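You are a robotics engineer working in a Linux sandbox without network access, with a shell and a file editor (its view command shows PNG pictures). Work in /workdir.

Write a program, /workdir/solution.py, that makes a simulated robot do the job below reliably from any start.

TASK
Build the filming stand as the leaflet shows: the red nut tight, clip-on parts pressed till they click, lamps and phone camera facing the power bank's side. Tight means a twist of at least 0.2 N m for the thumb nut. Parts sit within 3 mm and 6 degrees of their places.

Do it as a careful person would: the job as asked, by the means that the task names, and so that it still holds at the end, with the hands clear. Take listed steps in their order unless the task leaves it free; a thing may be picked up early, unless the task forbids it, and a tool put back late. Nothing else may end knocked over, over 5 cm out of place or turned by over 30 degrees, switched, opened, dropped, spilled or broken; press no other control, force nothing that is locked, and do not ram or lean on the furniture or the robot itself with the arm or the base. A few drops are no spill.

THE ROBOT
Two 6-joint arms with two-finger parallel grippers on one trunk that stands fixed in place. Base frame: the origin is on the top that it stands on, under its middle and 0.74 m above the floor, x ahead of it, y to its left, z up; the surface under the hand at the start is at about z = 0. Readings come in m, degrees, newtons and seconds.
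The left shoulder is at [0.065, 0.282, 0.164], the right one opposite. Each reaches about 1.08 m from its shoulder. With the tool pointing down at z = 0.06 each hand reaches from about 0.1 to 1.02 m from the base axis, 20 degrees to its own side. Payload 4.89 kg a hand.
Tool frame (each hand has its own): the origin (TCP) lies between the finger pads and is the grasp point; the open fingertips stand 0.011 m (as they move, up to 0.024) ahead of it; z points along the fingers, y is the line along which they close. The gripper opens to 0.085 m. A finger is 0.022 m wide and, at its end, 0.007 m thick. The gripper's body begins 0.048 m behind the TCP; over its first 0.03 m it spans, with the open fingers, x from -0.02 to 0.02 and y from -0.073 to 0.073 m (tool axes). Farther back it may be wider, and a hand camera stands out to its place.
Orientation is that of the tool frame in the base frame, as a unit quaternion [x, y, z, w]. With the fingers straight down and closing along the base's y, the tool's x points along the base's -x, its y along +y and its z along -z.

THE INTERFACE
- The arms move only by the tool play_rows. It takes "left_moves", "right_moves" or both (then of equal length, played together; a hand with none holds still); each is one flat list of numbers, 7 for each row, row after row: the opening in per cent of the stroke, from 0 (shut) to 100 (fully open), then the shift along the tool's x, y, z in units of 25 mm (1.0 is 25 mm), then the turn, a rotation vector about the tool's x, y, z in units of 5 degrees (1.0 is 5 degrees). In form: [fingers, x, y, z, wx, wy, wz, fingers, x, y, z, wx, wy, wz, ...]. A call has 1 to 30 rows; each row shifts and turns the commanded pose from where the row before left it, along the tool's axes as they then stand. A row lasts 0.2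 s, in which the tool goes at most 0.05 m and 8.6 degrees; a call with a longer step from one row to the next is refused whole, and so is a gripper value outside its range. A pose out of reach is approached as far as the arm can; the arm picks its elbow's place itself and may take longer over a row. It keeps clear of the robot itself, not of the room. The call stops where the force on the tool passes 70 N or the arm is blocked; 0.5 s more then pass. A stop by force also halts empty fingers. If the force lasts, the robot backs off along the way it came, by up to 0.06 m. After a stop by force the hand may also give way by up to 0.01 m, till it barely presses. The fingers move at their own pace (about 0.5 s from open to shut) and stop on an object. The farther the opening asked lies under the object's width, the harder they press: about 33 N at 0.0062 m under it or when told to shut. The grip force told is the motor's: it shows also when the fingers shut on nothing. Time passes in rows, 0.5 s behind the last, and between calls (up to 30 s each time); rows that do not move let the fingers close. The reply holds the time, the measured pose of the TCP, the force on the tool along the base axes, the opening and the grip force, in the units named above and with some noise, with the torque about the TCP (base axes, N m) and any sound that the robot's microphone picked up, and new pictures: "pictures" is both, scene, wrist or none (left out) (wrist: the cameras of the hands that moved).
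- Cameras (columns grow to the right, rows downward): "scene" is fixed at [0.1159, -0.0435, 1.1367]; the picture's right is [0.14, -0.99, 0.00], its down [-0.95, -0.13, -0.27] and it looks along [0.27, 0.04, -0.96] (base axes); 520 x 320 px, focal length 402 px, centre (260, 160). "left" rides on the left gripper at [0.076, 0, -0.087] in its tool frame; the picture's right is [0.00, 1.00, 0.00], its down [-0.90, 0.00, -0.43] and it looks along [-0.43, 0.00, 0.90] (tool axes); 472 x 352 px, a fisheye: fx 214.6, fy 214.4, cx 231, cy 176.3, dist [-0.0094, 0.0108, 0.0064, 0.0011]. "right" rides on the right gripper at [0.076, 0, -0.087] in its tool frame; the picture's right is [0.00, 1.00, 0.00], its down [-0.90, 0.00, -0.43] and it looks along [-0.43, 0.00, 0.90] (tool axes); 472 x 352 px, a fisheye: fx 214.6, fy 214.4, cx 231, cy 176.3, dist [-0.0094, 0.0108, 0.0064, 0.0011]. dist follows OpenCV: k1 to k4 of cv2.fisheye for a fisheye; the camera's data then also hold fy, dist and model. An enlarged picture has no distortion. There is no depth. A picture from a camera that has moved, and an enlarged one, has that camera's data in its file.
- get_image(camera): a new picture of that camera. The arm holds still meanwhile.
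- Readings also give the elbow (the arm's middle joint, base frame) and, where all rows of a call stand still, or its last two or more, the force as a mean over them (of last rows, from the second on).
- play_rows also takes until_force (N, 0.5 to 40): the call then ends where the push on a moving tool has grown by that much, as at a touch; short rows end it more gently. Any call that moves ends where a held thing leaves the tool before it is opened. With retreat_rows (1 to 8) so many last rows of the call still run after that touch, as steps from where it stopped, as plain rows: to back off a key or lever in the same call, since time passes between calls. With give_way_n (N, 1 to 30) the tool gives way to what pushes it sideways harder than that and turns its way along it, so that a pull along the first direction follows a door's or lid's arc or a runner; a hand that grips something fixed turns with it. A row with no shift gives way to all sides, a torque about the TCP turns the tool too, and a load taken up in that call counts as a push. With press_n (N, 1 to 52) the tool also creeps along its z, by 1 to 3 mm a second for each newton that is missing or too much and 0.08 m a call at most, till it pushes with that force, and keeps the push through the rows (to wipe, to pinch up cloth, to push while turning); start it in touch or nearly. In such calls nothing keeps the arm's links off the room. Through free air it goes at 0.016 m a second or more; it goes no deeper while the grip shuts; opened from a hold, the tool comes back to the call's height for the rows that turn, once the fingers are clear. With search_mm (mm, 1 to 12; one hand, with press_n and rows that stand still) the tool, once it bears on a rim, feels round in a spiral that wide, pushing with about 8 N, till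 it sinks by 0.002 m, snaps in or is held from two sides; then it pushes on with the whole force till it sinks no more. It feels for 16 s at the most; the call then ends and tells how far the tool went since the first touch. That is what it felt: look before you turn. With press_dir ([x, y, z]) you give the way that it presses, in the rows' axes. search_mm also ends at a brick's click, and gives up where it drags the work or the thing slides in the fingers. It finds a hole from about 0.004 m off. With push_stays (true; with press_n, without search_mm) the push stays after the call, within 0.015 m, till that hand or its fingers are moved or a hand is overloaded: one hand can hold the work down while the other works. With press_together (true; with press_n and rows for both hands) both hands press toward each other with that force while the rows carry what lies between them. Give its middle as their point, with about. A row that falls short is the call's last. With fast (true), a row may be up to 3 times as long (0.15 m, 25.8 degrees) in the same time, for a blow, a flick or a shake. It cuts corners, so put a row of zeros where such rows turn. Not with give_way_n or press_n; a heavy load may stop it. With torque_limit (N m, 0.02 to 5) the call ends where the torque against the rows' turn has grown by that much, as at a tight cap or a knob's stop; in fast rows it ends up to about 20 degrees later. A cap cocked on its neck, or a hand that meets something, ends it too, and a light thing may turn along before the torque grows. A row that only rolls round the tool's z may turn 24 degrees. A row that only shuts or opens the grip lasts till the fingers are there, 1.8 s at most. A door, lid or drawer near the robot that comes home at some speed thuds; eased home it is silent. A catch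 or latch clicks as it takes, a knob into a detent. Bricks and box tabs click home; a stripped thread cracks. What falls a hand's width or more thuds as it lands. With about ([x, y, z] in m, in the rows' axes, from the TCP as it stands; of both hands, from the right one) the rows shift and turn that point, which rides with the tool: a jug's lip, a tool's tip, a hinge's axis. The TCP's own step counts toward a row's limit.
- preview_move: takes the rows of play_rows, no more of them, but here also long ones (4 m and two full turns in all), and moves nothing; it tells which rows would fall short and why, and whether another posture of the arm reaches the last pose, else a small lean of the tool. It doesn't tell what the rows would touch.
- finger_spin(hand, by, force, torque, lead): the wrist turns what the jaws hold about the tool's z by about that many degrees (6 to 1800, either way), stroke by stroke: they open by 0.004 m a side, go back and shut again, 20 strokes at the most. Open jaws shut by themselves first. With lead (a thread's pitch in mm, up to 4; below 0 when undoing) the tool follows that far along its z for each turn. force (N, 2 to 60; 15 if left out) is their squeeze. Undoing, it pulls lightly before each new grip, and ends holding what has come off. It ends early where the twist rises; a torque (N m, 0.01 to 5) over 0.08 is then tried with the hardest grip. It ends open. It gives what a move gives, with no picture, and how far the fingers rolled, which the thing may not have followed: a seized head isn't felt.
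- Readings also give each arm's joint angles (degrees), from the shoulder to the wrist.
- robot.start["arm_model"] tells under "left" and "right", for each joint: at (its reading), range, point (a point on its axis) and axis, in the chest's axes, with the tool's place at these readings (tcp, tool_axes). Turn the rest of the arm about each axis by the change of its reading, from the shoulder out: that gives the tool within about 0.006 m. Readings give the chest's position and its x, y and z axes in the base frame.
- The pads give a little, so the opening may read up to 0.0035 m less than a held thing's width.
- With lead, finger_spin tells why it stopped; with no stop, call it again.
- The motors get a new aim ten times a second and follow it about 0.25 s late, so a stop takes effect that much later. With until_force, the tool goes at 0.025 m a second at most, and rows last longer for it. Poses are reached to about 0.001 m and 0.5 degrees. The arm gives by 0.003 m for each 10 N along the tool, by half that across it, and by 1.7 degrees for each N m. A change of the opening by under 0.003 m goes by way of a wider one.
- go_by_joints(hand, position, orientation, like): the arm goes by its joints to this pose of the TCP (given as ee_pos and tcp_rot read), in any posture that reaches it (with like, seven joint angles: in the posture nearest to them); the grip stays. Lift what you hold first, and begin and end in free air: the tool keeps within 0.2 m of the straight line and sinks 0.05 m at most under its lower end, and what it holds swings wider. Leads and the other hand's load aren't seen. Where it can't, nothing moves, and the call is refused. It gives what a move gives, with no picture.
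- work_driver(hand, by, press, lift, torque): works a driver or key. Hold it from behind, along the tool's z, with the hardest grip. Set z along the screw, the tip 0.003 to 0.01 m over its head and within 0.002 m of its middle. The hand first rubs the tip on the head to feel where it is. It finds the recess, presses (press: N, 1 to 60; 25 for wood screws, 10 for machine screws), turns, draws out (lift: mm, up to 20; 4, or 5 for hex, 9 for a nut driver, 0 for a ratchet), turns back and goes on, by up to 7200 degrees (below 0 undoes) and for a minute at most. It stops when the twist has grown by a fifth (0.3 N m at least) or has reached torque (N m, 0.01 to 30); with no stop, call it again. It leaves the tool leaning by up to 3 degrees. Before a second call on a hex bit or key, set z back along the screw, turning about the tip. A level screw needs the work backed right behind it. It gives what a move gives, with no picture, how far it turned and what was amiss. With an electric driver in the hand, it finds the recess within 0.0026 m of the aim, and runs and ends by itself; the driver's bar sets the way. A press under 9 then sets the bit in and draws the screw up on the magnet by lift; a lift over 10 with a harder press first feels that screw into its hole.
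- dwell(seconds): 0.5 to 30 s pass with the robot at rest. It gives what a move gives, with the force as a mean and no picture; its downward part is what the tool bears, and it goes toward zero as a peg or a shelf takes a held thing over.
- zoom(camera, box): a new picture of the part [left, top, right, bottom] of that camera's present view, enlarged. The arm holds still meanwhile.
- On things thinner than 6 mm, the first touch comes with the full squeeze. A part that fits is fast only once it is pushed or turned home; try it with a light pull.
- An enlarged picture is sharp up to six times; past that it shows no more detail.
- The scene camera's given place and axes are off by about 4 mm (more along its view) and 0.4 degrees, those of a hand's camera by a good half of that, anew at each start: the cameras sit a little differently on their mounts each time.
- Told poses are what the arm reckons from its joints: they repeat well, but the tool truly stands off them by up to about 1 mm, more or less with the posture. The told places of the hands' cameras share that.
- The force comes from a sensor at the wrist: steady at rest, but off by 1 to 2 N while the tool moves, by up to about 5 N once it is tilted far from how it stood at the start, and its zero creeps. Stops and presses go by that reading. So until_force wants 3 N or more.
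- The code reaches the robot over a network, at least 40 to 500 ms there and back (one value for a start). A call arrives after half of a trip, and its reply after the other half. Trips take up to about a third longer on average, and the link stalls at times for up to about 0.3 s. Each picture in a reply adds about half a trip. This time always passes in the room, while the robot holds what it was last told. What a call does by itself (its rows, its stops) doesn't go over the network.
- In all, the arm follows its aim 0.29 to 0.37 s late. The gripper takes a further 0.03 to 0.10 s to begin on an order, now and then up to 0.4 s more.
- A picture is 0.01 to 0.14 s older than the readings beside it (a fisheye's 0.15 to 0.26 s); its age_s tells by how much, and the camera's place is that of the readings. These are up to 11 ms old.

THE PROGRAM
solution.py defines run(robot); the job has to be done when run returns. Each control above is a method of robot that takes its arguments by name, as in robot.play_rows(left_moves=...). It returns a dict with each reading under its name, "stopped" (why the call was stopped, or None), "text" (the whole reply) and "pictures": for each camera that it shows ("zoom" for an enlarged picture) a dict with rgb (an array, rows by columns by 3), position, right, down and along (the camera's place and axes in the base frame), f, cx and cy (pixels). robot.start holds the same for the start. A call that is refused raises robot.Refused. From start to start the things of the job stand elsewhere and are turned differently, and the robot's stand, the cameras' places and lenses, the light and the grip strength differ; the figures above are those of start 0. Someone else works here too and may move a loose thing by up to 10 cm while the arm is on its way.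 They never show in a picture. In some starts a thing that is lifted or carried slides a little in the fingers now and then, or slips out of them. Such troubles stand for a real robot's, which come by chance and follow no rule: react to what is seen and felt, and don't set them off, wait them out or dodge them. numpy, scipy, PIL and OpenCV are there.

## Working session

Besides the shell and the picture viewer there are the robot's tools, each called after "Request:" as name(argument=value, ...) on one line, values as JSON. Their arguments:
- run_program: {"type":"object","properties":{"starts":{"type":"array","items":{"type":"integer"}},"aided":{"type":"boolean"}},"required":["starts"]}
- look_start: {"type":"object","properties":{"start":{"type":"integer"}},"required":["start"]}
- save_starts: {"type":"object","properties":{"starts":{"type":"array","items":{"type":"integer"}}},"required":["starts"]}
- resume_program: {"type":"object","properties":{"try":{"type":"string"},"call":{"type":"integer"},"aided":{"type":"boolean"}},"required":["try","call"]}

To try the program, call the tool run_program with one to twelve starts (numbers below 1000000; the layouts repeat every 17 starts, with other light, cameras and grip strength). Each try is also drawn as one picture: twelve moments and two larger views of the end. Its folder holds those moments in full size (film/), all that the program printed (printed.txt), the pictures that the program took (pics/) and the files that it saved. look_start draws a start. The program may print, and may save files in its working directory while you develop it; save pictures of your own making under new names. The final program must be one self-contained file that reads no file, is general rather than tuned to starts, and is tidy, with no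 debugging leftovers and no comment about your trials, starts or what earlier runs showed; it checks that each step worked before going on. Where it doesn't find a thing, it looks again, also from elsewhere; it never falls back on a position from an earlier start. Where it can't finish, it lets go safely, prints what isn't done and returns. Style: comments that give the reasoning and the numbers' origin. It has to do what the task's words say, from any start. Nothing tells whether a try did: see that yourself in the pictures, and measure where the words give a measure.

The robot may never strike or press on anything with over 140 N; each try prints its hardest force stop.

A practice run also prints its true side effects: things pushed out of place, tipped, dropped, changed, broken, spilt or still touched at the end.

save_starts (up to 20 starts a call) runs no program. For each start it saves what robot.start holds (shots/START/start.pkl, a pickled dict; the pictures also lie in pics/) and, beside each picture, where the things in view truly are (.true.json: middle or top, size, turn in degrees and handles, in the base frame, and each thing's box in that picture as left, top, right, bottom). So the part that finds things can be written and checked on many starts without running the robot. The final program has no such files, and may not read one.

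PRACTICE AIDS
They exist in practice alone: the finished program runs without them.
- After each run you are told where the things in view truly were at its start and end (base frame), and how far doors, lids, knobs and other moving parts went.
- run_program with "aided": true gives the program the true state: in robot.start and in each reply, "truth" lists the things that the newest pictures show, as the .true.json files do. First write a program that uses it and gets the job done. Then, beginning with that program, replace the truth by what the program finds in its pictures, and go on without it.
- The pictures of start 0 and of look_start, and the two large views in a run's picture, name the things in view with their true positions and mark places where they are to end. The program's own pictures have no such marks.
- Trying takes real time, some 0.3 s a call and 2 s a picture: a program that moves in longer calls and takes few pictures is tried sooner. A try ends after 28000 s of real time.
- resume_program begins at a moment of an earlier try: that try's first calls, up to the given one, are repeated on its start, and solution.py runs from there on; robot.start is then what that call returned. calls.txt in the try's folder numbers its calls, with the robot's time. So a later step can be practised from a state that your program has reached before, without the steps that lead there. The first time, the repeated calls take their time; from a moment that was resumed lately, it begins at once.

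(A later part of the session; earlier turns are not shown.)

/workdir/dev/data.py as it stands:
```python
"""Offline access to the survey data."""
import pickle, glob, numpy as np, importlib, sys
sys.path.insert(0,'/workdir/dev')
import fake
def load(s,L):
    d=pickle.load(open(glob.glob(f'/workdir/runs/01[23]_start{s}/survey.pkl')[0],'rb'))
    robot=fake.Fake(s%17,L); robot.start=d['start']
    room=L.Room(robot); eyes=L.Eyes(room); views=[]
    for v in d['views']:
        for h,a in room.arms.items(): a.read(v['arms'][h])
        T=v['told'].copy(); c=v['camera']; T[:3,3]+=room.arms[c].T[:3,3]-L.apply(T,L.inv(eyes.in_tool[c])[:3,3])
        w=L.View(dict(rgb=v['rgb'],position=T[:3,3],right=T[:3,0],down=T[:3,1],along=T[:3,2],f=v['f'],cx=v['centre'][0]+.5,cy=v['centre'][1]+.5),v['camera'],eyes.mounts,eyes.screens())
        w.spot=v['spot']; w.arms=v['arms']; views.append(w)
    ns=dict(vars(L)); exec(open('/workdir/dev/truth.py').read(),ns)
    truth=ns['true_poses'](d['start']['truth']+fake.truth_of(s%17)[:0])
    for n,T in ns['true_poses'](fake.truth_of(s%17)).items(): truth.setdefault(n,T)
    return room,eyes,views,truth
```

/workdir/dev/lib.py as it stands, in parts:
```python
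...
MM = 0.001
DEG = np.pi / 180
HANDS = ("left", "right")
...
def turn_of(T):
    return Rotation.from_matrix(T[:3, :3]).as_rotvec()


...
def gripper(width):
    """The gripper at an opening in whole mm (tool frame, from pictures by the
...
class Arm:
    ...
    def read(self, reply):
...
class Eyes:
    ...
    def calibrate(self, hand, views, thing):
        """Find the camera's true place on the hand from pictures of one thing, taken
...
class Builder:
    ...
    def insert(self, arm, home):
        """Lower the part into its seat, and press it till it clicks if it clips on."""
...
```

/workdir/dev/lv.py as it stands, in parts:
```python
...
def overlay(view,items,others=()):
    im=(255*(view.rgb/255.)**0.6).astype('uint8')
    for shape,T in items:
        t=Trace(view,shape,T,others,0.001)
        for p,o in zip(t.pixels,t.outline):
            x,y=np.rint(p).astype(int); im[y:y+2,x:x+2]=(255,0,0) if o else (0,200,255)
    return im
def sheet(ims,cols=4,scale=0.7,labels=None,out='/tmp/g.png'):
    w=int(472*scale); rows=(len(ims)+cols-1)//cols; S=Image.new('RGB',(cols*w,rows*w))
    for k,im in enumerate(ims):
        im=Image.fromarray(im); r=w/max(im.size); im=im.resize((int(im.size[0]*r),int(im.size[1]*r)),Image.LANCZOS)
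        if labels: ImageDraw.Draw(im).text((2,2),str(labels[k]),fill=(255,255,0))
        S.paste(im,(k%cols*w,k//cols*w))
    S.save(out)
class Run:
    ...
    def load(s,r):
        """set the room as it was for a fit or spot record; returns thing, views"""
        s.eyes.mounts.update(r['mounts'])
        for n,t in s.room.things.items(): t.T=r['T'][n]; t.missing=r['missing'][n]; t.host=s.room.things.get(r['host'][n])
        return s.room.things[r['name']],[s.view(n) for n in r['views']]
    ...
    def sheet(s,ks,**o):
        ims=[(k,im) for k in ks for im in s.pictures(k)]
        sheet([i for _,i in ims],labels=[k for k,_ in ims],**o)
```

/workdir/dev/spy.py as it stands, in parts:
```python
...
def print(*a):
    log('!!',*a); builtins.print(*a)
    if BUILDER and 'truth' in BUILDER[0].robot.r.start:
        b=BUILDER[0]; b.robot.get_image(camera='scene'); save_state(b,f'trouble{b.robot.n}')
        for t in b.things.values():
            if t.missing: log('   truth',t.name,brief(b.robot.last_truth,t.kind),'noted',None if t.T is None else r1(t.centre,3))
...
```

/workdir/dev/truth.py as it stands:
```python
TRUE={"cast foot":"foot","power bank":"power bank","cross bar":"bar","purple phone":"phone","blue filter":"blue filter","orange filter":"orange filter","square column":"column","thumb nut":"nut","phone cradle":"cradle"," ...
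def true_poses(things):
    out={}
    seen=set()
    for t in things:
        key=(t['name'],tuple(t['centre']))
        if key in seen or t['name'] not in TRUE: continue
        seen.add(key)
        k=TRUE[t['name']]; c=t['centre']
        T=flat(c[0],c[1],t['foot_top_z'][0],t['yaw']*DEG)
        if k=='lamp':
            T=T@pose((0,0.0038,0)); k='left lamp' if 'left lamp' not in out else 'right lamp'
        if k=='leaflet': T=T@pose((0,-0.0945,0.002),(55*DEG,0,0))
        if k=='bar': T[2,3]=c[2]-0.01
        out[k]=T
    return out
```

View /tmp/g.png

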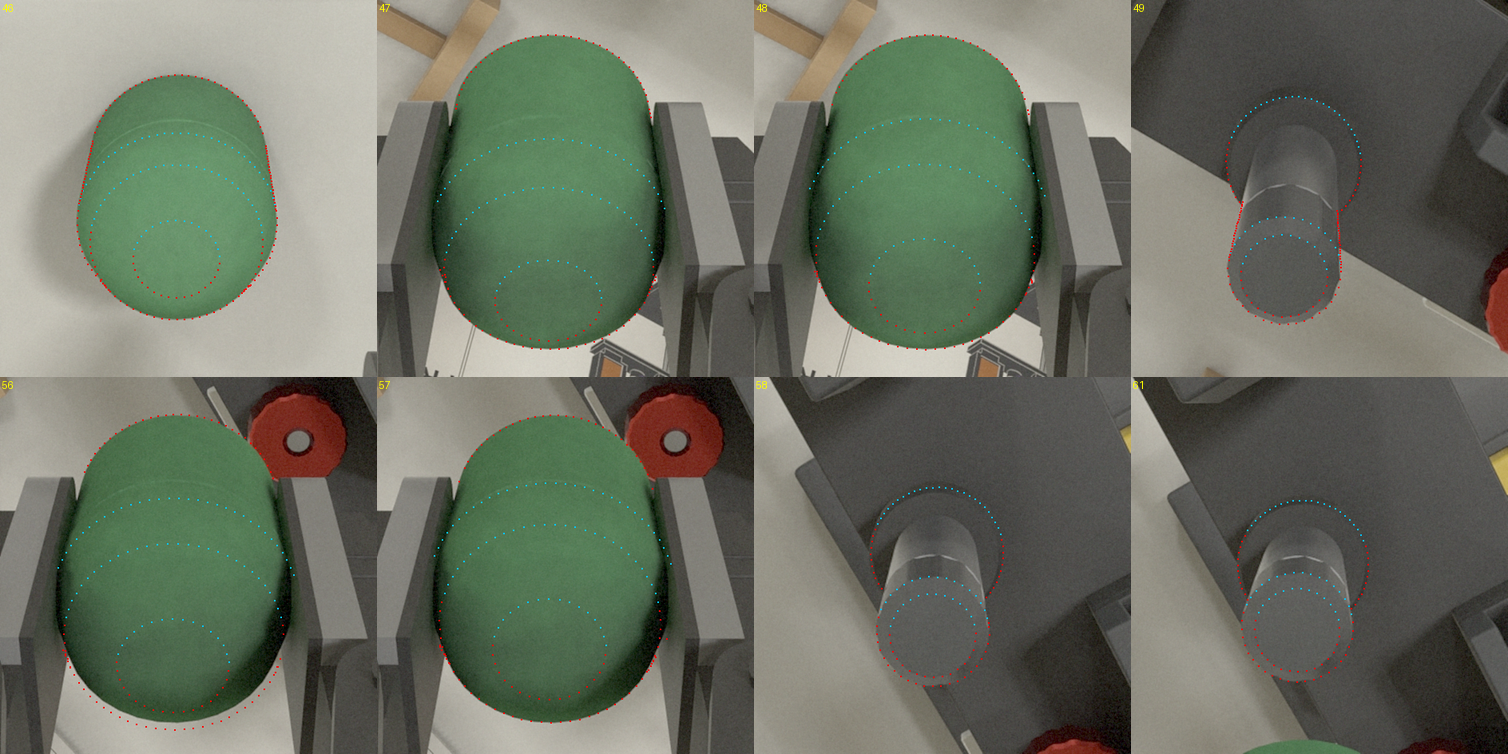

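```bash
cd /workdir && python3 - <<'E'
import json
seen=set()
for c in ('scene','left','right'):
    for t in json.load(open(f'shots/0/pics/000_{c}.true.json'))['things']:
        if t['name'] not in seen: seen.add(t['name']); print({k:v for k,v in t.items() if k!='box'})
E
awk '/== windshield/,0' runs/022_start11/log.txt | cut -c1-170 | head -90
```

```text
{'name': 'cast foot', 'centre': [0.326, 0.092, 0.02], 'size': [0.17, 0.136, 0.04], 'yaw': -178.0, 'tilt': 0, 'foot_top_z': [0.0, 0.04]}
{'name': 'power bank', 'centre': [0.317, 0.432, 0.011], 'size': [0.092, 0.044, 0.022], 'yaw': -46.0, 'tilt': 0, 'foot_top_z': [0.0, 0.022]}
{'name': 'cross bar', 'centre': [0.481, -0.046, 0.022], 'size': [0.3, 0.056, 0.02], 'yaw': -95.0, 'tilt': 0, 'foot_top_z': [0.012, 0.032]}
{'name': 'purple phone', 'centre': [0.472, 0.379, 0.043], 'size': [0.136, 0.008, 0.066], 'yaw': -93.0, 'tilt': 0, 'foot_top_z': [0.01, 0.076]}
{'name': 'blue filter', 'centre': [0.414, 0.425, 0.044], 'size': [0.046, 0.003, 0.068], 'yaw': -93.0, 'tilt': 0, 'foot_top_z': [0.01, 0.078]}
{'name': 'orange filter', 'centre': [0.41, 0.343, 0.044], 'size': [0.046, 0.003, 0.068], 'yaw': -93.0, 'tilt': 0, 'foot_top_z': [0.01, 0.078]}
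{'name': 'square column', 'centre': [0.295, 0.258, 0.064], 'size': [0.036, 0.036, 0.128], 'yaw': 81.0, 'tilt': 0, 'foot_top_z': [0.0, 0.128]}
{'name': 'thumb nut', 'centre': [0.235, -0.036, 0.006], 'size': [0.027, 0.027, 0.011], 'yaw': 50.0, 'tilt': 0, 'foot_top_z': [0.0, 0.011]}
{'name': 'phone cradle', 'centre': [0.12, 0.237, 0.016], 'size': [0.072, 0.02, 0.031], 'yaw': 71.0, 'tilt': 0, 'foot_top_z': [0.0, 0.031]}
{'name': 'video lamp', 'centre': [0.218, -0.382, 0.033], 'size': [0.054, 0.034, 0.066], 'yaw': 37.0, 'tilt': 0, 'foot_top_z': [0.0, 0.066]}
{'name': 'microphone', 'centre': [0.355, -0.203, 0.038], 'size': [0.026, 0.026, 0.075], 'yaw': 62.0, 'tilt': 0, 'foot_top_z': [0.0, 0.075]}
{'name': 'foam windshield', 'centre': [0.186, -0.279, 0.02], 'size': [0.032, 0.032, 0.04], 'yaw': -81.0, 'tilt': 0, 'foot_top_z': [0.0, 0.04]}
{'name': 'leaflet', 'centre': [0.686, 0.161, 0.133], 'size': [0.42, 0.193, 0.265], 'yaw': -92.0, 'tilt': 0, 'foot_top_z': [0.0, 0.265]}
{'name': 'slotted block', 'centre': [0.441, 0.345, 0.014], 'size': [0.24, 0.1, 0.028], 'yaw': -93.0, 'tilt': 0, 'foot_top_z': [0.0, 0.028]}
{'name': 'bar rest', 'centre': [0.481, -0.046, 0.006], 'size': [0.192, 0.07, 0.012], 'yaw': -95.0, 'tilt': 0, 'foot_top_z': [0.0, 0.012]}
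== windshield call 405 1078s clicks 5
  look40 windshield: [0.0, 0.4, 0.1] [0.0, 0.0, 0.0] score 0.65 sup 0.59 seen 1.00 f1417
  picked windshield right tilt 0 w31.5 F[-0.2, 0.2, 0.0]
  look41 windshield held: [-0.2, 0.1, -0.0] [0.0, 0.0, -0.0] score 0.62 sup 0.57 seen 0.73 f1087
  look42 windshield held: [1.1, 0.1, -3.7] [-0.0, -6.0, 0.0] score 0.67 sup 0.60 seen 0.71 f1087
  look43 microphone: [0.0, 1.0, 0.0] [0.0, 0.0, 0.0] score 0.71 sup 0.71 seen 0.66 f1357
   #435 t729 r {'until_force': 3.5} p[353.2, 13.0, 216.8] F[0.2, -0.3, -0.1] M[0.02, -0.01, 0.01] w31.5 stopped in row 30: touch ['snap']
   #436 t730 r {'until_force': 6} p[353.3, 13.0, 216.7] F[0.0, 0.7, -0.6] M[-0.13, 0.02, 0.01] w31.5 stopped in row 5: touch 
   #437 t732 r {'until_force': 9} p[353.2, 13.1, 216.8] F[0.6, -0.6, 0.6] M[0.0, 0.04, -0.01] w31.5 stopped in row 6: touch 
   #438 t734 r {'until_force': 13} p[353.3, 13.1, 216.7] F[0.5, -0.4, 0.1] M[-0.04, 0.07, 0.01] w31.5 stopped in row 8: touch 
   new keys {'the right tool went since the first touch': '[-0.0017, 0.0026, -0.0003]'}
   #439 t751 r {'press_n': 8, 'search_mm': 4, 'press_dir': [0.0, -0.01, 1.0]} p[351.7, 15.5, 216.6] F[4.3, -1.3, 7.0] M[-0.16, -0.14, -0.04] w31.5  ['pop']
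       ['the right tool went since the first touch: [-0.0017, 0.0026, -0.0003]', 'heard: pop']
   #440 t753 r {'until_force': 6} p[351.6, 15.5, 216.7] F[1.9, -0.5, 0.9] M[0.01, -0.11, -0.05] w31.5 stopped in row 4: touch 
   #441 t755 r {'until_force': 13} p[351.0, 15.5, 216.9] F[2.4, -1.1, 1.5] M[0.03, -0.07, -0.03] w31.5 stopped in row 8: touch 
   #442 t758 r  p[351.2, 15.3, 265.0] F[-0.6, 0.5, -0.4] M[-0.03, -0.13, -0.01] w31.5  ['pop']
  inserted: off [-1.5, 2.2, 54.3] [0.2, -0.1, 2.0]
!! Trying again: the windshield stopped 6 mm short of its seat.
  look44 windshield held: [-0.4, -0.1, -0.1] [-0.0, -0.0, -0.0] score 0.56 sup 0.48 seen 0.73 f1087
  look45 windshield held: [1.0, 0.0, -4.5] [0.0, -6.9, -0.0] score 0.67 sup 0.61 seen 0.70 f1087
  look46 microphone: [0.7, -4.4, 0.1] [0.0, 0.0, 0.0] score 0.69 sup 0.71 seen 0.63 f1378
   #458 t776 r {'until_force': 3.5} p[353.4, 8.8, 236.5] F[0.5, -0.4, -1.0] M[0.04, 0.01, 0.01] w31.5 stopped in row 11: touch 
   #459 t782 r {'until_force': 6} p[353.4, 8.9, 216.2] F[1.0, -0.3, 0.9] M[0.19, 0.12, 0.0] w31.5 stopped in row 25: touch ['snap']
   #460 t784 r {'until_force': 9} p[353.4, 9.2, 216.2] F[0.1, 0.6, 1.0] M[0.23, -0.03, -0.03] w31.5 stopped in row 6: touch 
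   #461 t786 r {'until_force': 13} p[353.6, 9.4, 216.0] F[1.9, -0.3, 1.0] M[0.33, 0.01, -0.03] w31.5 stopped in row 8: touch 
   #462 t803 r {'press_n': 8, 'search_mm': 4, 'press_dir': [0.01, -0.01, 1.0]} p[351.5, 13.2, 215.8] F[3.9, -0.2, 9.4] M[-0.14, 0.07, -0.04] w31.5  
       ['the right tool went since the first touch: [-0.0016, 0.0042, -0.0004]']
   #463 t805 r {'until_force': 6} p[351.5, 13.2, 215.8] F[2.2, 0.2, 2.0] M[-0.04, 0.01, -0.04] w31.5 stopped in row 6: touch 
   #464 t807 r {'until_force': 13} p[351.6, 13.3, 215.8] F[2.3, -0.3, 1.5] M[-0.02, -0.01, -0.02] w31.5 stopped in row 9: touch 
   #465 t810 r  p[350.5, 12.2, 265.4] F[0.2, 0.1, -0.3] M[0.02, 0.02, -0.03] w31.5  ['pop']
  inserted: off [-2.5, 3.7, 54.7] [0.0, 0.1, 2.2]
!! Trying again: the windshield stopped 5 mm short of its seat.
  look47 windshield held: [-0.4, -0.1, -0.0] [0.0, -0.0, 0.0] score 0.46 sup 0.39 seen 0.73 f1084
  look48 windshield held: [0.9, 0.0, -4.6] [-0.0, -6.2, 0.0] score 0.67 sup 0.61 seen 0.69 f1084
  look49 microphone: [-0.3, -0.6, 0.0] [0.0, 0.0, 0.0] score 0.69 sup 0.72 seen 0.66 f1359
   #483 t832 r {'until_force': 3.5} p[356.4, 9.6, 225.7] F[1.6, -0.2, -0.5] M[0.08, 0.19, -0.01] w31.5 stopped in row 17: touch 
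   #484 t834 r {'until_force': 6} p[356.5, 9.3, 225.5] F[1.1, -0.2, 0.2] M[0.09, 0.06, -0.02] w31.5 stopped in row 5: touch 
   #485 t836 r {'until_force': 9} p[357.0, 10.0, 222.4] F[1.2, -0.5, -0.7] M[0.15, 0.07, 0.0] w31.5 stopped in row 8: touch 
   #486 t839 r {'until_force': 13} p[356.4, 9.8, 220.2] F[1.2, 0.3, 0.5] M[0.19, 0.01, 0.0] w31.5 stopped in row 10: touch 
   #487 t845 r {'press_n': 8, 'search_mm': 4, 'press_dir': [-0.09, -0.01, 1.0]} p[357.8, 12.9, 214.6] F[1.1, 0.6, 0.2] M[0.17, -0.01, -0.03] w31.5 stopped in row 2: it sa
       ['the right tool went since the first touch: [0.0008, 0.0024, -0.0052]', 'heard: snap', 'stopped in row 2 (right hand): it sank and bears again, or is held from tw
   #488 t847 r {'until_force': 6} p[358.7, 13.5, 213.6] F[0.8, 1.2, 1.0] M[0.37, -0.04, 0.01] w31.5 stopped in row 6: touch 
   #489 t850 r {'until_force': 13} p[358.6, 13.1, 213.5] F[1.9, 0.5, 1.8] M[0.43, 0.03, -0.03] w31.5 stopped in row 9: touch 
   #490 t853 r  p[358.3, 12.6, 260.8] F[0.9, -0.8, -0.7] M[0.15, 0.1, -0.05] w31.5  ['pop']
  inserted: off [2.4, 2.9, 54.9] [-0.1, -0.5, 0.2]
!! Trying again: the windshield stopped 8 mm short of its seat.
  look50 windshield held: [0.0, -0.0, 0.0] [-0.0, -0.0, 0.0] score 0.56 sup 0.47 seen 0.69 f1066
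  look51 windshield held: [-0.6, -0.0, -0.9] [-0.0, -3.6, 0.0] score 0.67 sup 0.59 seen 0.70 f1066
  look52 microphone: [-0.4, 3.5, -0.0] [0.0, 0.0, 0.0] score 0.71 sup 0.69 seen 0.51 f1368
   #507 t876 r {'until_force': 3.5} p[356.0, 13.5, 214.7] F[1.1, -0.3, 0.9] M[0.18, -0.1, -0.04] w31.5 stopped in row 28: touch ['snap']
   #508 t877 r {'until_force': 6} p[355.8, 14.1, 214.6] F[1.9, -1.0, 0.4] M[0.17, -0.13, -0.03] w31.5 stopped in row 4: touch 
   #509 t879 r {'until_force': 9} p[356.3, 13.9, 214.4] F[1.4, -0.5, -0.4] M[0.11, -0.1, -0.01] w31.5 stopped in row 5: touch 
   #510 t881 r {'until_force': 13} p[356.0, 14.0, 214.4] F[1.1, -1.0, 1.1] M[0.13, -0.01, 0.0] w31.5 stopped in row 7: touch 
   #511 t898 r {'press_n': 8, 'search_mm': 4, 'press_dir': [-0.1, -0.01, 1.0]} p[359.2, 14.4, 213.2] F[0.7, -1.0, 6.3] M[0.01, 0.45, -0.08] w31.1  
       ['the right tool went since the first touch: [0.003, 0.0007, -0.0011]']
   #512 t900 r {'until_force': 6} p[359.5, 14.0, 213.2] F[0.1, -0.9, 1.1] M[0.12, 0.05, -0.05] w31.1 stopped in row 5: touch 
   #513 t902 r {'until_force': 13} p[359.6, 13.9, 213.1] F[0.0, -0.9, 1.7] M[0.16, 0.05, -0.03] w31.1 stopped in row 8: touch 
   #514 t905 r  p[359.1, 13.6, 260.7] F[0.3, -0.3, -0.4] M[0.07, 0.03, -0.03] w31.1  ['pop']
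  inserted: off [3.5, 0.4, 54.7] [0.3, 0.3, 0.8]
!! Trying again: the windshield stopped 7 mm short of its seat.
  look53 windshield held: [-0.1, -0.0, -0.0] [-0.0, -0.0, 0.0] score 0.53 sup 0.45 seen 0.66 f1066
  look54 windshield held: [-0.9, 0.0, -1.1] [-0.0, -3.9, 0.0] score 0.67 sup 0.61 seen 0.66 f1066
  look55 microphone: [4.6, 1.2, 0.0] [0.0, 0.0, 0.0] score 0.69 sup 0.67 seen 0.55 f1373
   #531 t927 r {'until_force': 3.5} p[360.9, 14.9, 217.9] F[-0.3, -1.6, -1.0] M[0.23, 0.02, -0.03] w31.1 stopped in row 23: touch 
   #532 t930 r {'until_force': 6} p[361.5, 15.1, 214.3] F[-0.2, -0.6, 0.5] M[0.13, 0.05, -0.03] w31.1 stopped in row 9: touch 
   #533 t932 r {'until_force': 9} p[361.9, 15.9, 212.6] F[1.3, -0.1, 1.3] M[0.35, -0.23, -0.03] w31.1 stopped in row 8: touch ['snap']
   #534 t934 r {'until_force': 13} p[361.9, 15.6, 212.6] F[0.4, -0.2, 0.3] M[0.21, -0.15, -0.01] w31.1 stopped in row 7: touch 
   #535 t951 r {'press_n': 8, 'search_mm': 4, 'press_dir': [-0.16, -0.02, 0.99]} p[365.1, 16.6, 211.0] F[-5.4, -0.7, 6.1] M[0.01, 0.45, -0.03] w31.1  
       ['the right tool went since the first touch: [0.0031, 0.0011, -0.0013]']
   #536 t953 r {'until_force': 6} p[364.5, 16.8, 211.5] F[-3.1, -0.6, 1.6] M[0.19, 0.11, -0.05] w31.1 stopped in row 5: touch 
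   #537 t955 r {'until_force': 13} p[364.9, 16.8, 211.4] F[-3.8, -1.1, 2.0] M[0.15, -0.06, -0.03] w31.1 stopped in row 7: touch 
   #538 t958 r  p[365.2, 16.9, 259.5] F[-0.1, -0.1, -0.3] M[0.06, -0.04, -0.04] w31.1  ['pop']
  inserted: off [4.8, 1.9, 55.1] [0.3, 0.3, 0.1]
!! Trying again: the windshield stopped 7 mm short of its seat.
  look56 windshield held: [-0.0, -0.0, 0.0] [0.0, -0.0, 0.0] score 0.57 sup 0.50 seen 0.66 f1078
  look57 windshield held: [-0.2, -0.0, -1.0] [-0.1, -2.9, 0.0] score 0.67 sup 0.62 seen 0.67 f1078
  look58 microphone: [-3.5, -4.6, 0.0] [0.0, 0.0, 0.0] score 0.53 sup 0.57 seen 0.46 f1383
   #552 t976 r {'until_force': 3.5} p[358.5, 8.9, 213.8] F[2.0, -0.6, 0.0] M[0.24, -0.15, -0.07] w31.1 stopped in row 27: touch ['snap']
   #553 t978 r {'until_force': 6} p[358.9, 9.1, 213.7] F[3.3, 0.5, 0.8] M[0.13, -0.13, -0.04] w31.1 stopped in row 5: touch 
   #554 t979 r {'until_force': 9} p[359.4, 9.1, 213.6] F[2.2, 0.0, 0.1] M[0.27, -0.11, -0.04] w31.1 stopped in row 6: touch 
   #555 t982 r {'until_force': 13} p[359.5, 9.7, 213.1] F[2.6, 0.5, 0.8] M[0.22, -0.32, -0.05] w31.1 stopped in row 7: touch 
   #556 t999 r {'press_n': 8, 'search_mm': 4, 'press_dir': [-0.17, -0.01, 0.99]} p[360.1, 13.2, 212.8] F[1.4, -1.3, 8.3] M[-0.17, 0.31, -0.05] w31.1  
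       ['the right tool went since the first touch: [0.0008, 0.0036, -0.0005]']
   #557 t1000 r {'until_force': 6} p[360.3, 13.0, 212.8] F[0.4, -0.4, 1.6] M[0.09, 0.04, -0.03] w31.1 stopped in row 4: touch 
   #558 t1002 r {'until_force': 13} p[361.0, 13.1, 212.6] F[-0.2, -0.6, 1.2] M[0.1, 0.07, -0.03] w31.1 stopped in row 7: touch 
   #559 t1005 r  p[360.2, 13.1, 259.1] F[0.5, -0.2, 0.1] M[0.04, 0.04, -0.02] w31.1  ['pop']
  inserted: off [2.4, 4.7, 54.3] [-0.2, 0.3, 2.6]
!! Trying again: the windshield stopped 8 mm short of its seat.
  look59 windshield held: [0.0, -0.0, 0.0] [-0.0, -0.0, -0.0] score 0.52 sup 0.46 seen 0.67 f1078
  look60 windshield held: [-0.6, -0.0, -1.0] [-0.0, -3.3, 0.0] score 0.67 sup 0.61 seen 0.67 f1078
```

```bash
cd /workdir && grep -h " heard " runs/02*/log.txt | head -3; grep -ho "\['[a-z, ]*'\]$" runs/02*/log.txt | sort | uniq -c; for s in 2 4 5 8 11 12; do echo "-- $s"; awk '/^== /{p=$2" "$3; n=0} /^   #/{ if(n<3 && p !~ /nut|windsh|power/) {print p, $0}; n++}' runs/022_start$s/log.txt | grep -E "snap|pop" | sed -E "s/\{'until_force': ([0-9.]+)\}/u\1/; s/stopped in row [0-9]+: //" | cut -c1-150; done; cat dev/x_pop.py
```

```text
     44 ['pop']
      1 ['pop, thud']
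     63 ['snap']
      3 ['snap, pop']
      2 ['snap, snap']
-- 2
column call    #127 t232 l u6 p[316.2, -31.5, 137.0] F[0.8, -0.4, -1.4] M[-0.02, 0.04, 0.0] w35.5 touch ['snap']
cradle call    #284 t533 r u3.5 p[347.2, -30.3, 173.0] F[-0.9, 1.1, -2.9] M[-0.09, -0.25, -0.01] w19.9 touch ['snap']
microphone call    #321 t592 l u9 p[309.7, 30.9, 203.2] F[-2.4, 2.8, -1.6] M[0.03, -0.05, 0.01] w15.6 touch ['snap']
left lamp    #353 t647 r u3.5 p[336.1, -153.4, 197.1] F[0.0, 0.5, -1.1] M[-0.02, -0.3, -0.01] w54.0 touch ['snap']
right lamp    #411 t756 r u3.5 p[313.3, 84.6, 194.9] F[-0.8, 2.8, -0.1] M[0.17, -0.15, 0.01] w54.0 touch ['snap']
-- 4
column call    #142 t312 l u6 p[355.6, -43.4, 137.6] F[0.7, -0.2, -2.0] M[-0.07, -0.07, 0.02] w36.0 touch ['snap']
cradle call    #2055 t1628 l u3.5 p[342.7, -10.3, 171.9] F[-0.1, 0.2, -1.0] M[0.1, -0.15, -0.05] w20.0 touch ['snap']
microphone call    #2088 t1686 r u3.5 p[321.6, -90.9, 200.2] F[0.3, -0.1, -2.2] M[0.04, -0.03, -0.01] w15.6 touch ['snap']
left lamp    #2120 t1748 r u3.5 p[421.8, 61.1, 193.1] F[-1.0, -0.7, -2.2] M[0.08, -0.24, 0.0] w54.0 touch ['snap']
right lamp    #2154 t1821 l u3.5 p[273.4, -133.8, 193.0] F[0.9, 0.0, -1.5] M[-0.12, -0.1, 0.03] w54.0 touch ['snap']
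-- 5
column call    #128 t277 l u3.5 p[378.4, 26.0, 137.2] F[0.3, -2.7, -2.2] M[0.14, -0.08, -0.02] w35.5 touch ['snap']
cradle call    #293 t643 l u6 p[348.2, 31.1, 172.5] F[-0.5, -0.8, -2.7] M[-0.03, -0.12, -0.02] w19.9 touch ['snap']
microphone call    #324 t700 r u3.5 p[370.4, -34.1, 200.9] F[-0.7, 0.8, -0.8] M[-0.13, -0.03, 0.03] w16.1 touch ['snap']
left lamp    #366 t785 l u3.5 p[388.9, 147.8, 192.9] F[-0.9, -0.1, 0.9] M[0.0, -0.12, -0.04] w54.0 touch ['snap']
right lamp    #395 t839 r u3.5 p[347.6, -93.0, 192.2] F[0.1, -0.3, -2.3] M[-0.12, -0.08, -0.03] w54.0 touch ['snap, pop']
-- 8
column call    #129 t272 l u6 p[378.6, 53.2, 137.8] F[1.2, -0.8, -2.0] M[0.06, -0.07, 0.0] w35.7 touch ['snap']
cradle call    #275 t586 r u3.5 p[348.8, 49.7, 173.3] F[-1.4, 1.1, -1.3] M[0.0, -0.19, 0.01] w20.0 touch ['snap']
microphone call    #307 t640 r u3.5 p[388.9, -5.6, 200.5] F[-0.8, -0.2, -0.8] M[-0.1, 0.02, 0.02] w15.9 touch ['snap']
left lamp    #335 t693 r u3.5 p[352.6, 173.4, 192.9] F[-1.0, -1.0, -1.1] M[-0.01, -0.21, -0.02] w53.9 touch ['snap']
right lamp    #364 t747 r u3.5 p[383.3, -69.2, 193.0] F[-0.2, -0.9, 1.5] M[0.0, -0.04, 0.0] w53.9 touch ['pop']
right lamp    #365 t749 r u6 p[383.4, -68.7, 192.4] F[-1.2, -1.2, 1.7] M[0.02, -0.31, 0.01] w53.9 touch ['snap, snap']
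-- 11
column call    #139 t242 l u6 p[294.4, 12.5, 137.2] F[2.9, 0.5, -2.8] M[-0.06, -0.26, 0.03] w35.7 touch ['snap']
cradle call    #293 t517 r u3.5 p[292.5, -18.5, 172.8] F[0.3, 1.4, -3.4] M[-0.15, -0.11, -0.01] w19.9 touch ['snap']
microphone call    #332 t574 l u3.5 p[354.2, 14.3, 200.9] F[0.0, -1.2, 0.6] M[0.14, -0.05, -0.01] w15.7 touch ['snap']
left lamp    #370 t628 l u6 p[171.9, 1.3, 192.7] F[0.1, -1.1, 0.0] M[0.08, -0.08, -0.04] w53.9 touch ['snap']
right lamp    #401 t676 r u3.5 p[415.1, -0.5, 192.7] F[-0.7, 1.4, -0.1] M[-0.19, -0.12, -0.02] w53.9 touch ['snap']
-- 12
column call    #133 t229 r u6 p[223.5, 27.3, 137.1] F[0.7, 0.7, -3.4] M[0.02, 0.12, -0.03] w35.6 touch ['snap']
def run(robot):
    robot,b,resumed=begin(robot); room=b.room; arm=room.arms['right']; arm.order=0
    at=arm.T
    def state(what): log(f'  {what}: off {diff(at,arm.T,np.eye(4))} F{r1(arm.force)} M{r1(arm.reply[arm.hand+"_torque"],2)} w{arm.opening/MM:.1f} {arm.reply.get("heard","")}')
    try:
        state('begin')
        for k in range(3):
            arm.follow([arm.aim@flat(0,0,0,-1*DEG)],settle=2); state('turn back')
        for k in range(5):
            arm.follow([raised(arm.aim,-0.001)],settle=2); state('down')
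        for k in range(12):
            arm.follow([raised(arm.aim,0.001)],settle=2); state('up')
        robot.get_image(camera='scene')
    except Exception: log(traceback.format_exc())
```

```bash
cd /workdir && grep -l "== blue" runs/022*/log.txt; for f in $(grep -l "== blue" runs/022*/log.txt); do awk '/== blue/,0' $f | sed -E "s/\{'until_force': ([0-9.]+)\}/u\1/; s/stopped in row [0-9]+: //" | cut -c1-150 | head -36; done
```

```text
runs/022_start4/log.txt
== blue filter call 2324 3132s clicks 5
  look63 blue filter: [-2.4, -0.1, -0.0] [0.0, 0.0, -3.6] score 0.93 sup 0.93 seen 0.57 f1248
  picked blue filter left tilt 0 w2.8 F[0.1, -0.9, -1.2]
  look64 blue filter held: [0.1, 0.1, 0.0] [-0.0, -0.0, -0.0] score 0.94 sup 0.75 seen 0.62 f822
  look65 blue filter held: [0.3, 0.0, 0.6] [0.1, 0.8, 0.0] score 0.96 sup 0.93 seen 0.63 f822
  look66 left lamp: [0.9, 1.0, -0.0] [0.0, 0.0, -1.3] score 0.67 sup 0.70 seen 0.54 f1254
   #2356 t2281 l u3.5 p[407.8, 70.1, 268.7] F[0.1, -0.8, 0.2] M[0.15, 0.05, 0.02] w2.8 touch 
   #2358 t2292 l u6 p[407.9, 70.0, 226.1] F[0.1, -0.7, 0.6] M[0.08, -0.02, 0.04] w2.8 touch 
  inserted: off [0.2, 1.1, -2.6] [-0.2, -0.0, -0.0]
  look67 blue filter: [-0.0, -0.8, -0.1] [0.9, 0.0, -0.1] score 0.70 sup 0.06 seen 0.60 f1219
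   truth [([0.406, 0.072, 0.184], -128.0, 'tilt', 2, [0.15, 0.218])] noted [0.4073, 0.0698, 0.1859]
== orange filter call 2362 3228s clicks 5
  look68 orange filter: [-3.0, 0.1, -0.0] [0.0, 0.0, -0.7] score 0.94 sup 0.57 seen 0.58 f1217
  picked orange filter right tilt 0 w2.8 F[0.3, -0.1, -0.7]
  look69 orange filter held: [0.1, 0.1, 0.0] [-0.0, -0.0, -0.0] score 0.90 sup 0.60 seen 0.62 f830
  look70 orange filter held: [1.5, 0.1, -2.4] [0.0, -0.0, 0.0] score 0.96 sup 0.94 seen 0.63 f830
  look71 right lamp: [-0.4, -0.6, -0.0] [0.0, 0.0, -1.3] score 0.60 sup 0.59 seen 0.61 f1254
   #2391 t2356 r u3.5 p[261.3, -124.5, 274.9] F[0.3, 0.0, -0.3] M[-0.02, 0.03, -0.01] w2.8 touch 
   #2392 t2358 r u6 p[261.4, -124.1, 273.9] F[0.2, -0.3, 0.3] M[0.03, 0.0, -0.02] w2.8 touch 
   #2393 t2361 r u9 p[261.0, -124.5, 272.3] F[0.5, 0.5, 1.1] M[-0.02, -0.02, -0.02] w2.8 touch 
   #2394 t2363 r u13 p[261.3, -124.3, 271.9] F[0.8, 0.1, 1.9] M[0.08, -0.01, -0.02] w2.8 touch 
   #2395 t2381 r {'press_n': 8, 'search_mm': 4, 'press_dir': [0.01, -0.02, 1.0]} p[257.8, -121.8, 269.1] F[-0.8, -5.3, 10.8] M[-0.25, -0.03, -0.05] w3
       ['the right tool went since the first touch: [-0.0034, 0.0025, -0.0025]']
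   #2396 t2383 r u6 p[258.4, -120.8, 269.7] F[1.9, -1.5, 2.7] M[-0.09, -0.14, -0.05] w3.2 touch 
   #2397 t2385 r u13 p[258.4, -120.8, 269.7] F[1.8, -0.3, 2.1] M[-0.01, -0.12, -0.02] w2.8 touch 
  inserted: off [-3.3, 3.8, 73.8] [0.0, 0.8, 1.8]
!! Trying again: the orange filter stopped 41 mm short of its seat.
  look72 orange filter held: [0.0, 0.0, -0.0] [0.0, -0.0, -0.0] score 0.89 sup 0.12 seen 0.62 f830
  look73 orange filter held: [-1.3, 0.0, -2.7] [0.0, -2.6, 0.0] score 0.95 sup 0.92 seen 0.54 f830
  look74 orange filter held: [0.0, -0.0, -0.0] [-0.0, 0.0, 0.0] score 0.87 sup 0.13 seen 0.62 f830
  look75 orange filter held: [-1.5, 0.0, -2.5] [-0.0, -2.7, 0.0] score 0.92 sup 0.94 seen 0.54 f830
  look76 orange filter held: [0.0, 0.0, -0.0] [0.0, -0.0, 0.0] score 0.90 sup 0.06 seen 0.62 f830
  look77 orange filter held: [5.0, 0.0, -0.8] [-0.0, 2.7, 0.0] score 0.92 sup 0.96 seen 0.70 f830
  look78 orange filter held: [0.0, 0.1, -0.0] [-0.0, 0.0, -0.0] score 0.90 sup 0.13 seen 0.62 f830
  look79 orange filter held: [-1.5, 0.0, -2.4] [0.0, -2.6, 0.0] score 0.96 sup 0.93 seen 0.54 f830
!! Trying again: the orange filter and its place can't be made out.
```

```bash
cd /workdir && cat > /tmp/a.py <<'E'
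import sys; sys.path.insert(0,'/workdir/dev')
from lv import *
R=Run('022_start4')
R.sheet([63,64,66,67,68,69,70,71],scale=0.8)
E
timeout 120 python3 /tmp/a.py
```

```text
(no output)
```

View /tmp/g.png

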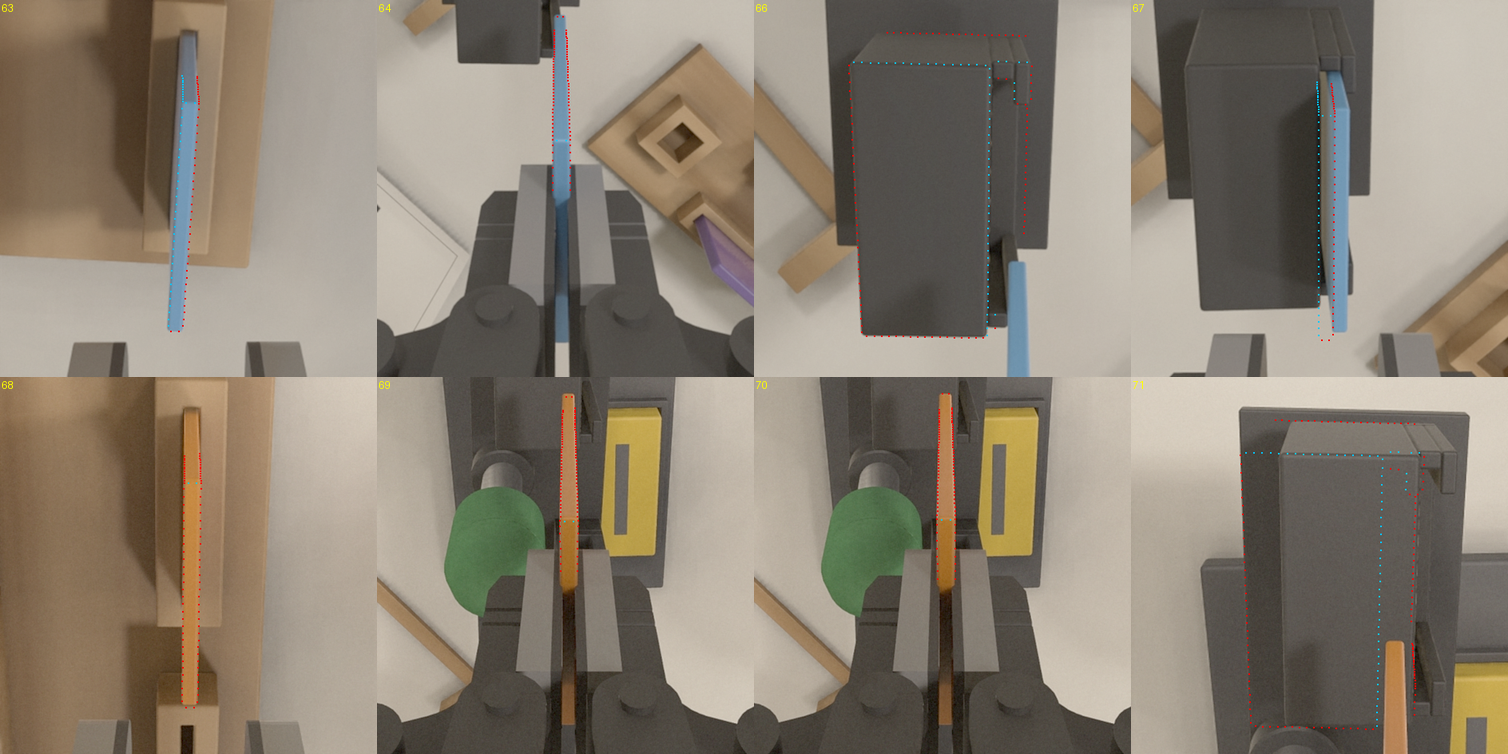

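```bash
cd /workdir && awk '/== cradle/,/== micro/' runs/022_start4/log.txt | cut -c1-150; awk '{print $4}' runs/022_start4/calls.txt | sort | uniq -c; cat > /tmp/a.py <<'E'
import sys; sys.path.insert(0,'/workdir/dev')
from lv import *
R=Run('022_start4')
ms=[m for m in R.of('move') if 270<m['n']<2060]
print(len(ms))
for m in ms[:40]: print(m['n'],m['hand'][0],round(m['t']),np.round(m['pos'],3),len(m['rows'])//7,m['stopped'])
E
timeout 100 python3 /tmp/a.py; grep -v "^   #" runs/022_start12/log.txt | cut -c1-150 | head -60
```

```text
== cradle call 276 956s clicks 1
   new keys {'left hand would fall short': "row 22 (row 22: the arm would meet the robot's body; short by 0.015 m and 0.0 de"}
   new keys {'right hand would fall short': "row 30 (row 30: the arm would meet the robot's body; short by 0.017 m and 0.0 de"}
!! Trying again: no hand can get at the cradle.
!! Trying again: no hand can get at the cradle.
  look20 cradle: [0.2, 2.0, 0.0] [0.0, 0.0, -0.8] score 0.94 sup 0.93 seen 1.00 f1048
   new keys {'left hand out of reach, approached as far as the arm can': "row 1 (row 1: the arm would meet the robot's body; short by 0.004 m and 0.0 
  picked cradle left tilt -60 w20.0 F[-2.0, -0.7, -2.9]
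  look21 cradle held: [-0.0, 0.2, -0.0] [0.0, 0.0, -0.0] score 0.91 sup 0.90 seen 0.58 f723
  look22 cradle held: [0.1, 0.2, -0.1] [0.0, 0.4, 0.0] score 0.92 sup 0.95 seen 0.58 f723
  look23 bar: [-0.1, 0.1, -0.6] [-0.3, 0.0, -1.5] score 0.82 sup 0.82 seen 0.50 f1172
   #2055 t1628 l {'until_force': 3.5} p[342.7, -10.3, 171.9] F[-0.1, 0.2, -1.0] M[0.1, -0.15, -0.05] w20.0 stopped in row 15: touch ['snap']
  inserted: off [0.5, 0.5, 1.1] [0.1, 0.0, -0.4]
  look24 cradle: [1.0, -0.1, 0.1] [0.6, -0.6, 0.0] score 0.85 sup 0.74 seen 0.95 f1072
   truth [([0.332, -0.024, 0.15], 53.0, 'tilt', 0, [0.134, 0.165])] noted [0.3312, -0.0248, 0.1489]
== microphone call 2059 2243s clicks 2
     17 get_image
    705 play_rows
   1757 preview_move
    137 zoom
124
271 l 621 [ 0.356 -0.043  0.163] 9 stopped in row 5 (left hand): the force on the tool changed by as much as was asked; the commanded pose now lies on the row's line, as far along as the tool got
272 l 622 [ 0.356 -0.043  0.163] 1 None
273 l 624 [ 0.356 -0.043  0.163] 1 None
274 l 626 [ 0.356 -0.043  0.233] 7 None
275 l 628 [ 0.356 -0.043  0.233] 1 None
277 l 631 [ 0.356 -0.043  0.233] 1 None
303 l 648 [0.482 0.431 0.45 ] 25 None
304 l 650 [0.482 0.431 0.45 ] 1 None
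329 l 661 [0.482 0.431 0.45 ] 1 None
355 l 675 [0.482 0.431 0.45 ] 7 None
380 r 687 [ 0.481 -0.431  0.45 ] 1 None
382 l 691 [0.46  0.286 0.45 ] 11 None
383 l 692 [0.46  0.286 0.45 ] 1 None
389 l 700 [0.148 0.143 0.448] 18 None
390 l 701 [0.148 0.143 0.448] 1 None
407 r 710 [ 0.482 -0.431  0.45 ] 7 None
429 l 721 [0.148 0.143 0.448] 1 None
455 l 738 [0.482 0.43  0.451] 23 None
456 l 739 [0.482 0.43  0.451] 1 None
481 r 751 [ 0.482 -0.431  0.45 ] 1 None
483 l 754 [0.481 0.431 0.451] 7 None
505 r 766 [ 0.482 -0.431  0.45 ] 7 None
526 r 776 [ 0.482 -0.431  0.45 ] 1 None
528 l 780 [0.481 0.431 0.451] 7 None
550 r 792 [ 0.482 -0.431  0.45 ] 7 None
571 l 802 [0.481 0.431 0.451] 1 None
597 l 816 [0.481 0.431 0.451] 7 None
622 l 828 [0.481 0.431 0.451] 1 None
648 l 841 [0.481 0.431 0.451] 7 None
673 r 853 [ 0.482 -0.431  0.45 ] 1 None
675 l 856 [0.481 0.431 0.451] 7 None
697 r 868 [ 0.482 -0.431  0.45 ] 7 None
718 l 879 [0.481 0.431 0.451] 1 None
744 l 892 [0.481 0.431 0.451] 7 None
769 l 904 [0.481 0.431 0.451] 1 None
795 l 918 [0.481 0.431 0.451] 7 None
820 l 930 [0.481 0.431 0.451] 1 None
846 l 944 [0.481 0.431 0.451] 7 None
872 l 957 [0.481 0.431 0.451] 1 None
898 l 971 [0.481 0.431 0.451] 7 None
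  spot foot 0.57 True [0.227, 0.058, 0.02] yaw -174 lean 0 *** WRONG 6 mm 0 deg
  spot column 0.22 False  yaw 0 lean 0 *** WRONG 999 mm 0 deg
== power bank call 65 365s clicks 0
  look0 power bank: [0.0, 0.6, 0.0] [0.0, 0.0, 0.2] score 0.90 sup 0.75 seen 0.88 f855
  picked power bank right tilt 0 w43.9 F[0.0, -0.3, -2.1]
  look1 power bank held: [-0.0, 0.3, -0.1] [0.0, -0.0, -0.0] score 0.85 sup 0.78 seen 0.76 f606
  look2 power bank held: [0.2, 0.4, -0.5] [0.0, 0.4, 0.1] score 0.91 sup 0.86 seen 0.76 f606
  look3 foot: [-0.0, 0.1, 0.2] [0.0, 0.0, -0.0] score 0.71 sup 0.66 seen 0.56 f1007
  inserted: off [-0.2, -0.1, 0.4] [-0.1, -0.1, -0.3]
  look4 power bank: [0.6, 0.0, 1.0] [0.0, -0.6, -0.4] score 0.97 sup 0.91 seen 0.76 f855
   truth [([0.217, 0.092, 0.027], 6.0, 'tilt', 0, [0.016, 0.038])] noted [0.2169, 0.0924, 0.0272]
== column call 103 460s clicks 0
  look5 column: [0.7, 0.4, 0.1] [0.0, 0.0, 0.2] score 0.76 sup 0.68 seen 0.74 f1390
  picked column right tilt 0 w36.0 F[-0.5, -0.2, -1.1]
  look6 column held: [-0.1, 0.1, -0.0] [-0.0, 0.0, -0.0] score 0.74 sup 0.69 seen 0.76 f863
  look7 column held: [0.2, -0.3, -1.1] [0.3, -0.1, -0.0] score 0.81 sup 0.73 seen 0.75 f863
  look8 foot: [-0.0, -0.5, -0.1] [0.0, 0.0, 0.0] score 0.75 sup 0.73 seen 0.65 f1323
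  inserted: off [-0.7, 0.0, -0.4] [-0.0, 0.2, -0.1]
  look9 column: [0.2, 0.6, 0.7] [0.1, 0.2, -0.0] score 0.85 sup 0.81 seen 0.70 f1385
   truth [([0.224, 0.026, 0.08], -174.0, 'tilt', 0, [0.016, 0.145])] noted [0.2241, 0.0272, 0.0801]
== bar call 137 529s clicks 1
  look10 bar: [0.7, 0.7, 1.5] [0.2, -0.5, -0.7] score 0.73 sup 0.69 seen 0.81 f1232
  picked bar left tilt 0 w56.3 F[-0.1, -0.3, -1.4]
  look11 bar held: [-0.2, -1.0, 0.0] [0.0, -0.0, -0.0] score 0.84 sup 0.83 seen 0.43 f817
  look12 bar held: [-0.3, -1.0, 0.1] [0.2, 0.3, -0.1] score 0.87 sup 0.85 seen 0.43 f817
  look13 column: [0.2, 2.2, 0.1] [0.0, 0.0, -0.5] score 0.76 sup 0.74 seen 0.71 f1093
  inserted: off [0.4, -0.1, 0.6] [0.1, 0.1, -0.0]
  look14 bar: [-0.0, 0.3, 0.1] [0.0, -0.2, 0.0] score 0.89 sup 0.88 seen 0.75 f1232
   truth [([0.222, 0.04, 0.136], -174.0, 'tilt', 0, [0.126, 0.146])] noted [0.2227, 0.039, 0.1357]
== nut call 174 619s clicks 1
  look15 nut: [0.3, 0.3, 0.0] [0.0, 0.0, 0.0] score 0.85 sup 0.85 seen 1.00 f1410
!! Trying again: the nut stands otherwise than was planned for.
  look16 nut: [0.1, -0.1, 0.0] [0.0, 0.0, 0.0] score 0.82 sup 0.80 seen 1.00 f1385
  picked nut right tilt 15 w26.8 F[0.8, -0.2, -0.4]
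  look17 nut held: [-0.5, 0.1, -0.0] [-0.0, -0.0, -0.0] score 0.65 sup 0.58 seen 0.78 f1390
  look18 nut held: [-0.8, 0.2, 0.1] [0.0, 1.9, 0.0] score 0.83 sup 0.82 seen 0.77 f1390
  put down
  look19 nut: [-0.7, 0.2, 0.0] [0.0, 0.0, 0.0] score 0.86 sup 0.85 seen 1.00 f1410
  picked nut right tilt 0 w26.8 F[0.9, 0.4, -0.3]
  look20 nut held: [-0.3, 0.1, -0.0] [-0.0, -0.0, -0.0] score 0.80 sup 0.78 seen 0.79 f1385
  look21 nut held: [-0.3, 0.1, -0.1] [-0.0, 2.9, -0.0] score 0.85 sup 0.85 seen 0.78 f1385
  look22 bar: [0.7, -1.6, 0.4] [0.8, 0.1, 0.6] score 0.74 sup 0.70 seen 0.61 f1006
  inserted: off [0.3, 0.1, 6.9] [0.1, 0.1, -0.2]
  look23 nut: [-0.4, 0.6, -0.2] [-0.0, 0.1, -0.0] score 0.86 sup 0.86 seen 0.72 f1390
   truth [([0.224, 0.026, 0.14], -92.0, 'tilt', 0, [0.134, 0.145])] noted [0.2233, 0.0267, 0.1402]
== cradle call 290 904s clicks 1
  look24 cradle: [-0.8, 0.7, 0.1] [0.0, 0.0, 0.1] score 0.96 sup 0.96 seen 0.96 f1048
!! Trying again: the cradle stands otherwise than was planned for.
  look25 cradle: [0.6, 0.2, 0.0] [0.0, 0.0, 0.1] score 0.96 sup 0.95 seen 0.98 f1047
  picked cradle left tilt -30 w20.0 F[-0.3, -2.0, 0.4]
  look26 cradle held: [0.1, -0.3, 0.0] [0.0, -0.0, -0.0] score 0.62 sup 0.61 seen 0.72 f704
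  look27 cradle held: [0.4, -0.7, 0.1] [-0.1, 0.4, -0.0] score 0.75 sup 0.70 seen 0.70 f704
  look28 bar: [-2.6, 2.4, -0.2] [-0.6, -0.2, -1.2] score 0.81 sup 0.74 seen 0.33 f1160
   new keys {'the left tool went since the first touch': '[0.0035, 0.0027, -0.0021]'}
       ['the left tool went since the first touch: [0.0035, 0.0027, -0.0021]', 'heard: snap, pop']
  inserted: off [3.7, 2.4, 35.0] [0.2, 0.3, 0.8]
!! Trying again: the cradle stopped -1 mm short of its seat.
  look29 cradle held: [0.1, -0.1, 0.0] [0.0, 0.0, -0.0] score 0.74 sup 0.69 seen 0.71 f699
  look30 cradle held: [0.3, -0.1, 0.1] [-0.1, 0.5, 0.2] score 0.76 sup 0.71 seen 0.71 f699
  look31 bar: [-4.4, 0.4, -0.1] [0.3, 0.0, 0.0] score 0.11 sup 0.11 seen 0.41 f1127
```

```bash
cd /workdir && cat > /tmp/a.py <<'E'
import sys; sys.path.insert(0,'/workdir/dev')
from lv import *
import data
for s in (2,4,5,8,11,12):
    R=Run(f'022_start{s}'); m=R.fits[0]['mounts']
    n0=R.fits[0]['views'][0]
    print(s,[(h,np.round(m[h][:3,3]/MM,1).tolist(),np.round(turn_of(m[h])/DEG,2).tolist(),sum(1 for n,v in R.views.items() if n<n0 and v['camera']==h and v['told'][2,3]<0.35)) for h in HANDS])
room,eyes,views,truth=data.load(17,L)
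foot=room.things['foot']; foot.T=truth['foot']; foot.missing=False
ims=[]
for h in HANDS:
    eyes.calibrate(h,[v for v in views if v.camera==h],foot)
    for v in [v for v in views if v.camera==h and v.spot=='cal'][:1]+[v for v in views if v.camera==h][:1]:
        a=room.arms[h]; a.read(v.arms[h]); v.screens=[]
        print(h,v.f,a.opening)
        ims.append(overlay(v,[(gripper(85)[0],a.T)]))
sheet(ims,4,0.85)
E
timeout 200 python3 /tmp/a.py
```

```text
2 [('left', [-1.9, 0.9, -6.8], [-0.11, 0.01, -0.1], 3), ('right', [-1.5, 1.9, 3.3], [0.17, -0.21, -0.01], 3)]
4 [('left', [0.5, 0.7, -1.3], [-0.14, 0.06, 0.04], 3), ('right', [0.2, 0.2, -1.7], [-0.01, -0.35, -0.07], 3)]
5 [('left', [-0.3, 1.0, -2.3], [0.28, -0.26, 0.03], 3), ('right', [1.8, -1.5, -2.9], [0.11, 0.08, -0.01], 3)]
8 [('left', [-0.8, 0.5, -1.1], [0.05, -0.14, 0.02], 3), ('right', [-0.6, -0.4, -0.5], [-0.05, -0.09, -0.05], 3)]
11 [('left', [0.6, 3.0, -7.5], [0.29, -0.08, 0.05], 3), ('right', [-1.8, -1.8, -5.1], [0.05, -0.25, -0.13], 3)]
12 [('left', [-1.3, 1.5, 0.3], [0.24, -0.15, 0.29], 3), ('right', [1.4, 2.1, 1.3], [0.32, -0.15, -0.15], 3)]
left 568.0 0.0853
left 402.2 0.0853
right 562.3 0.0853
right 430.6 0.0853
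```

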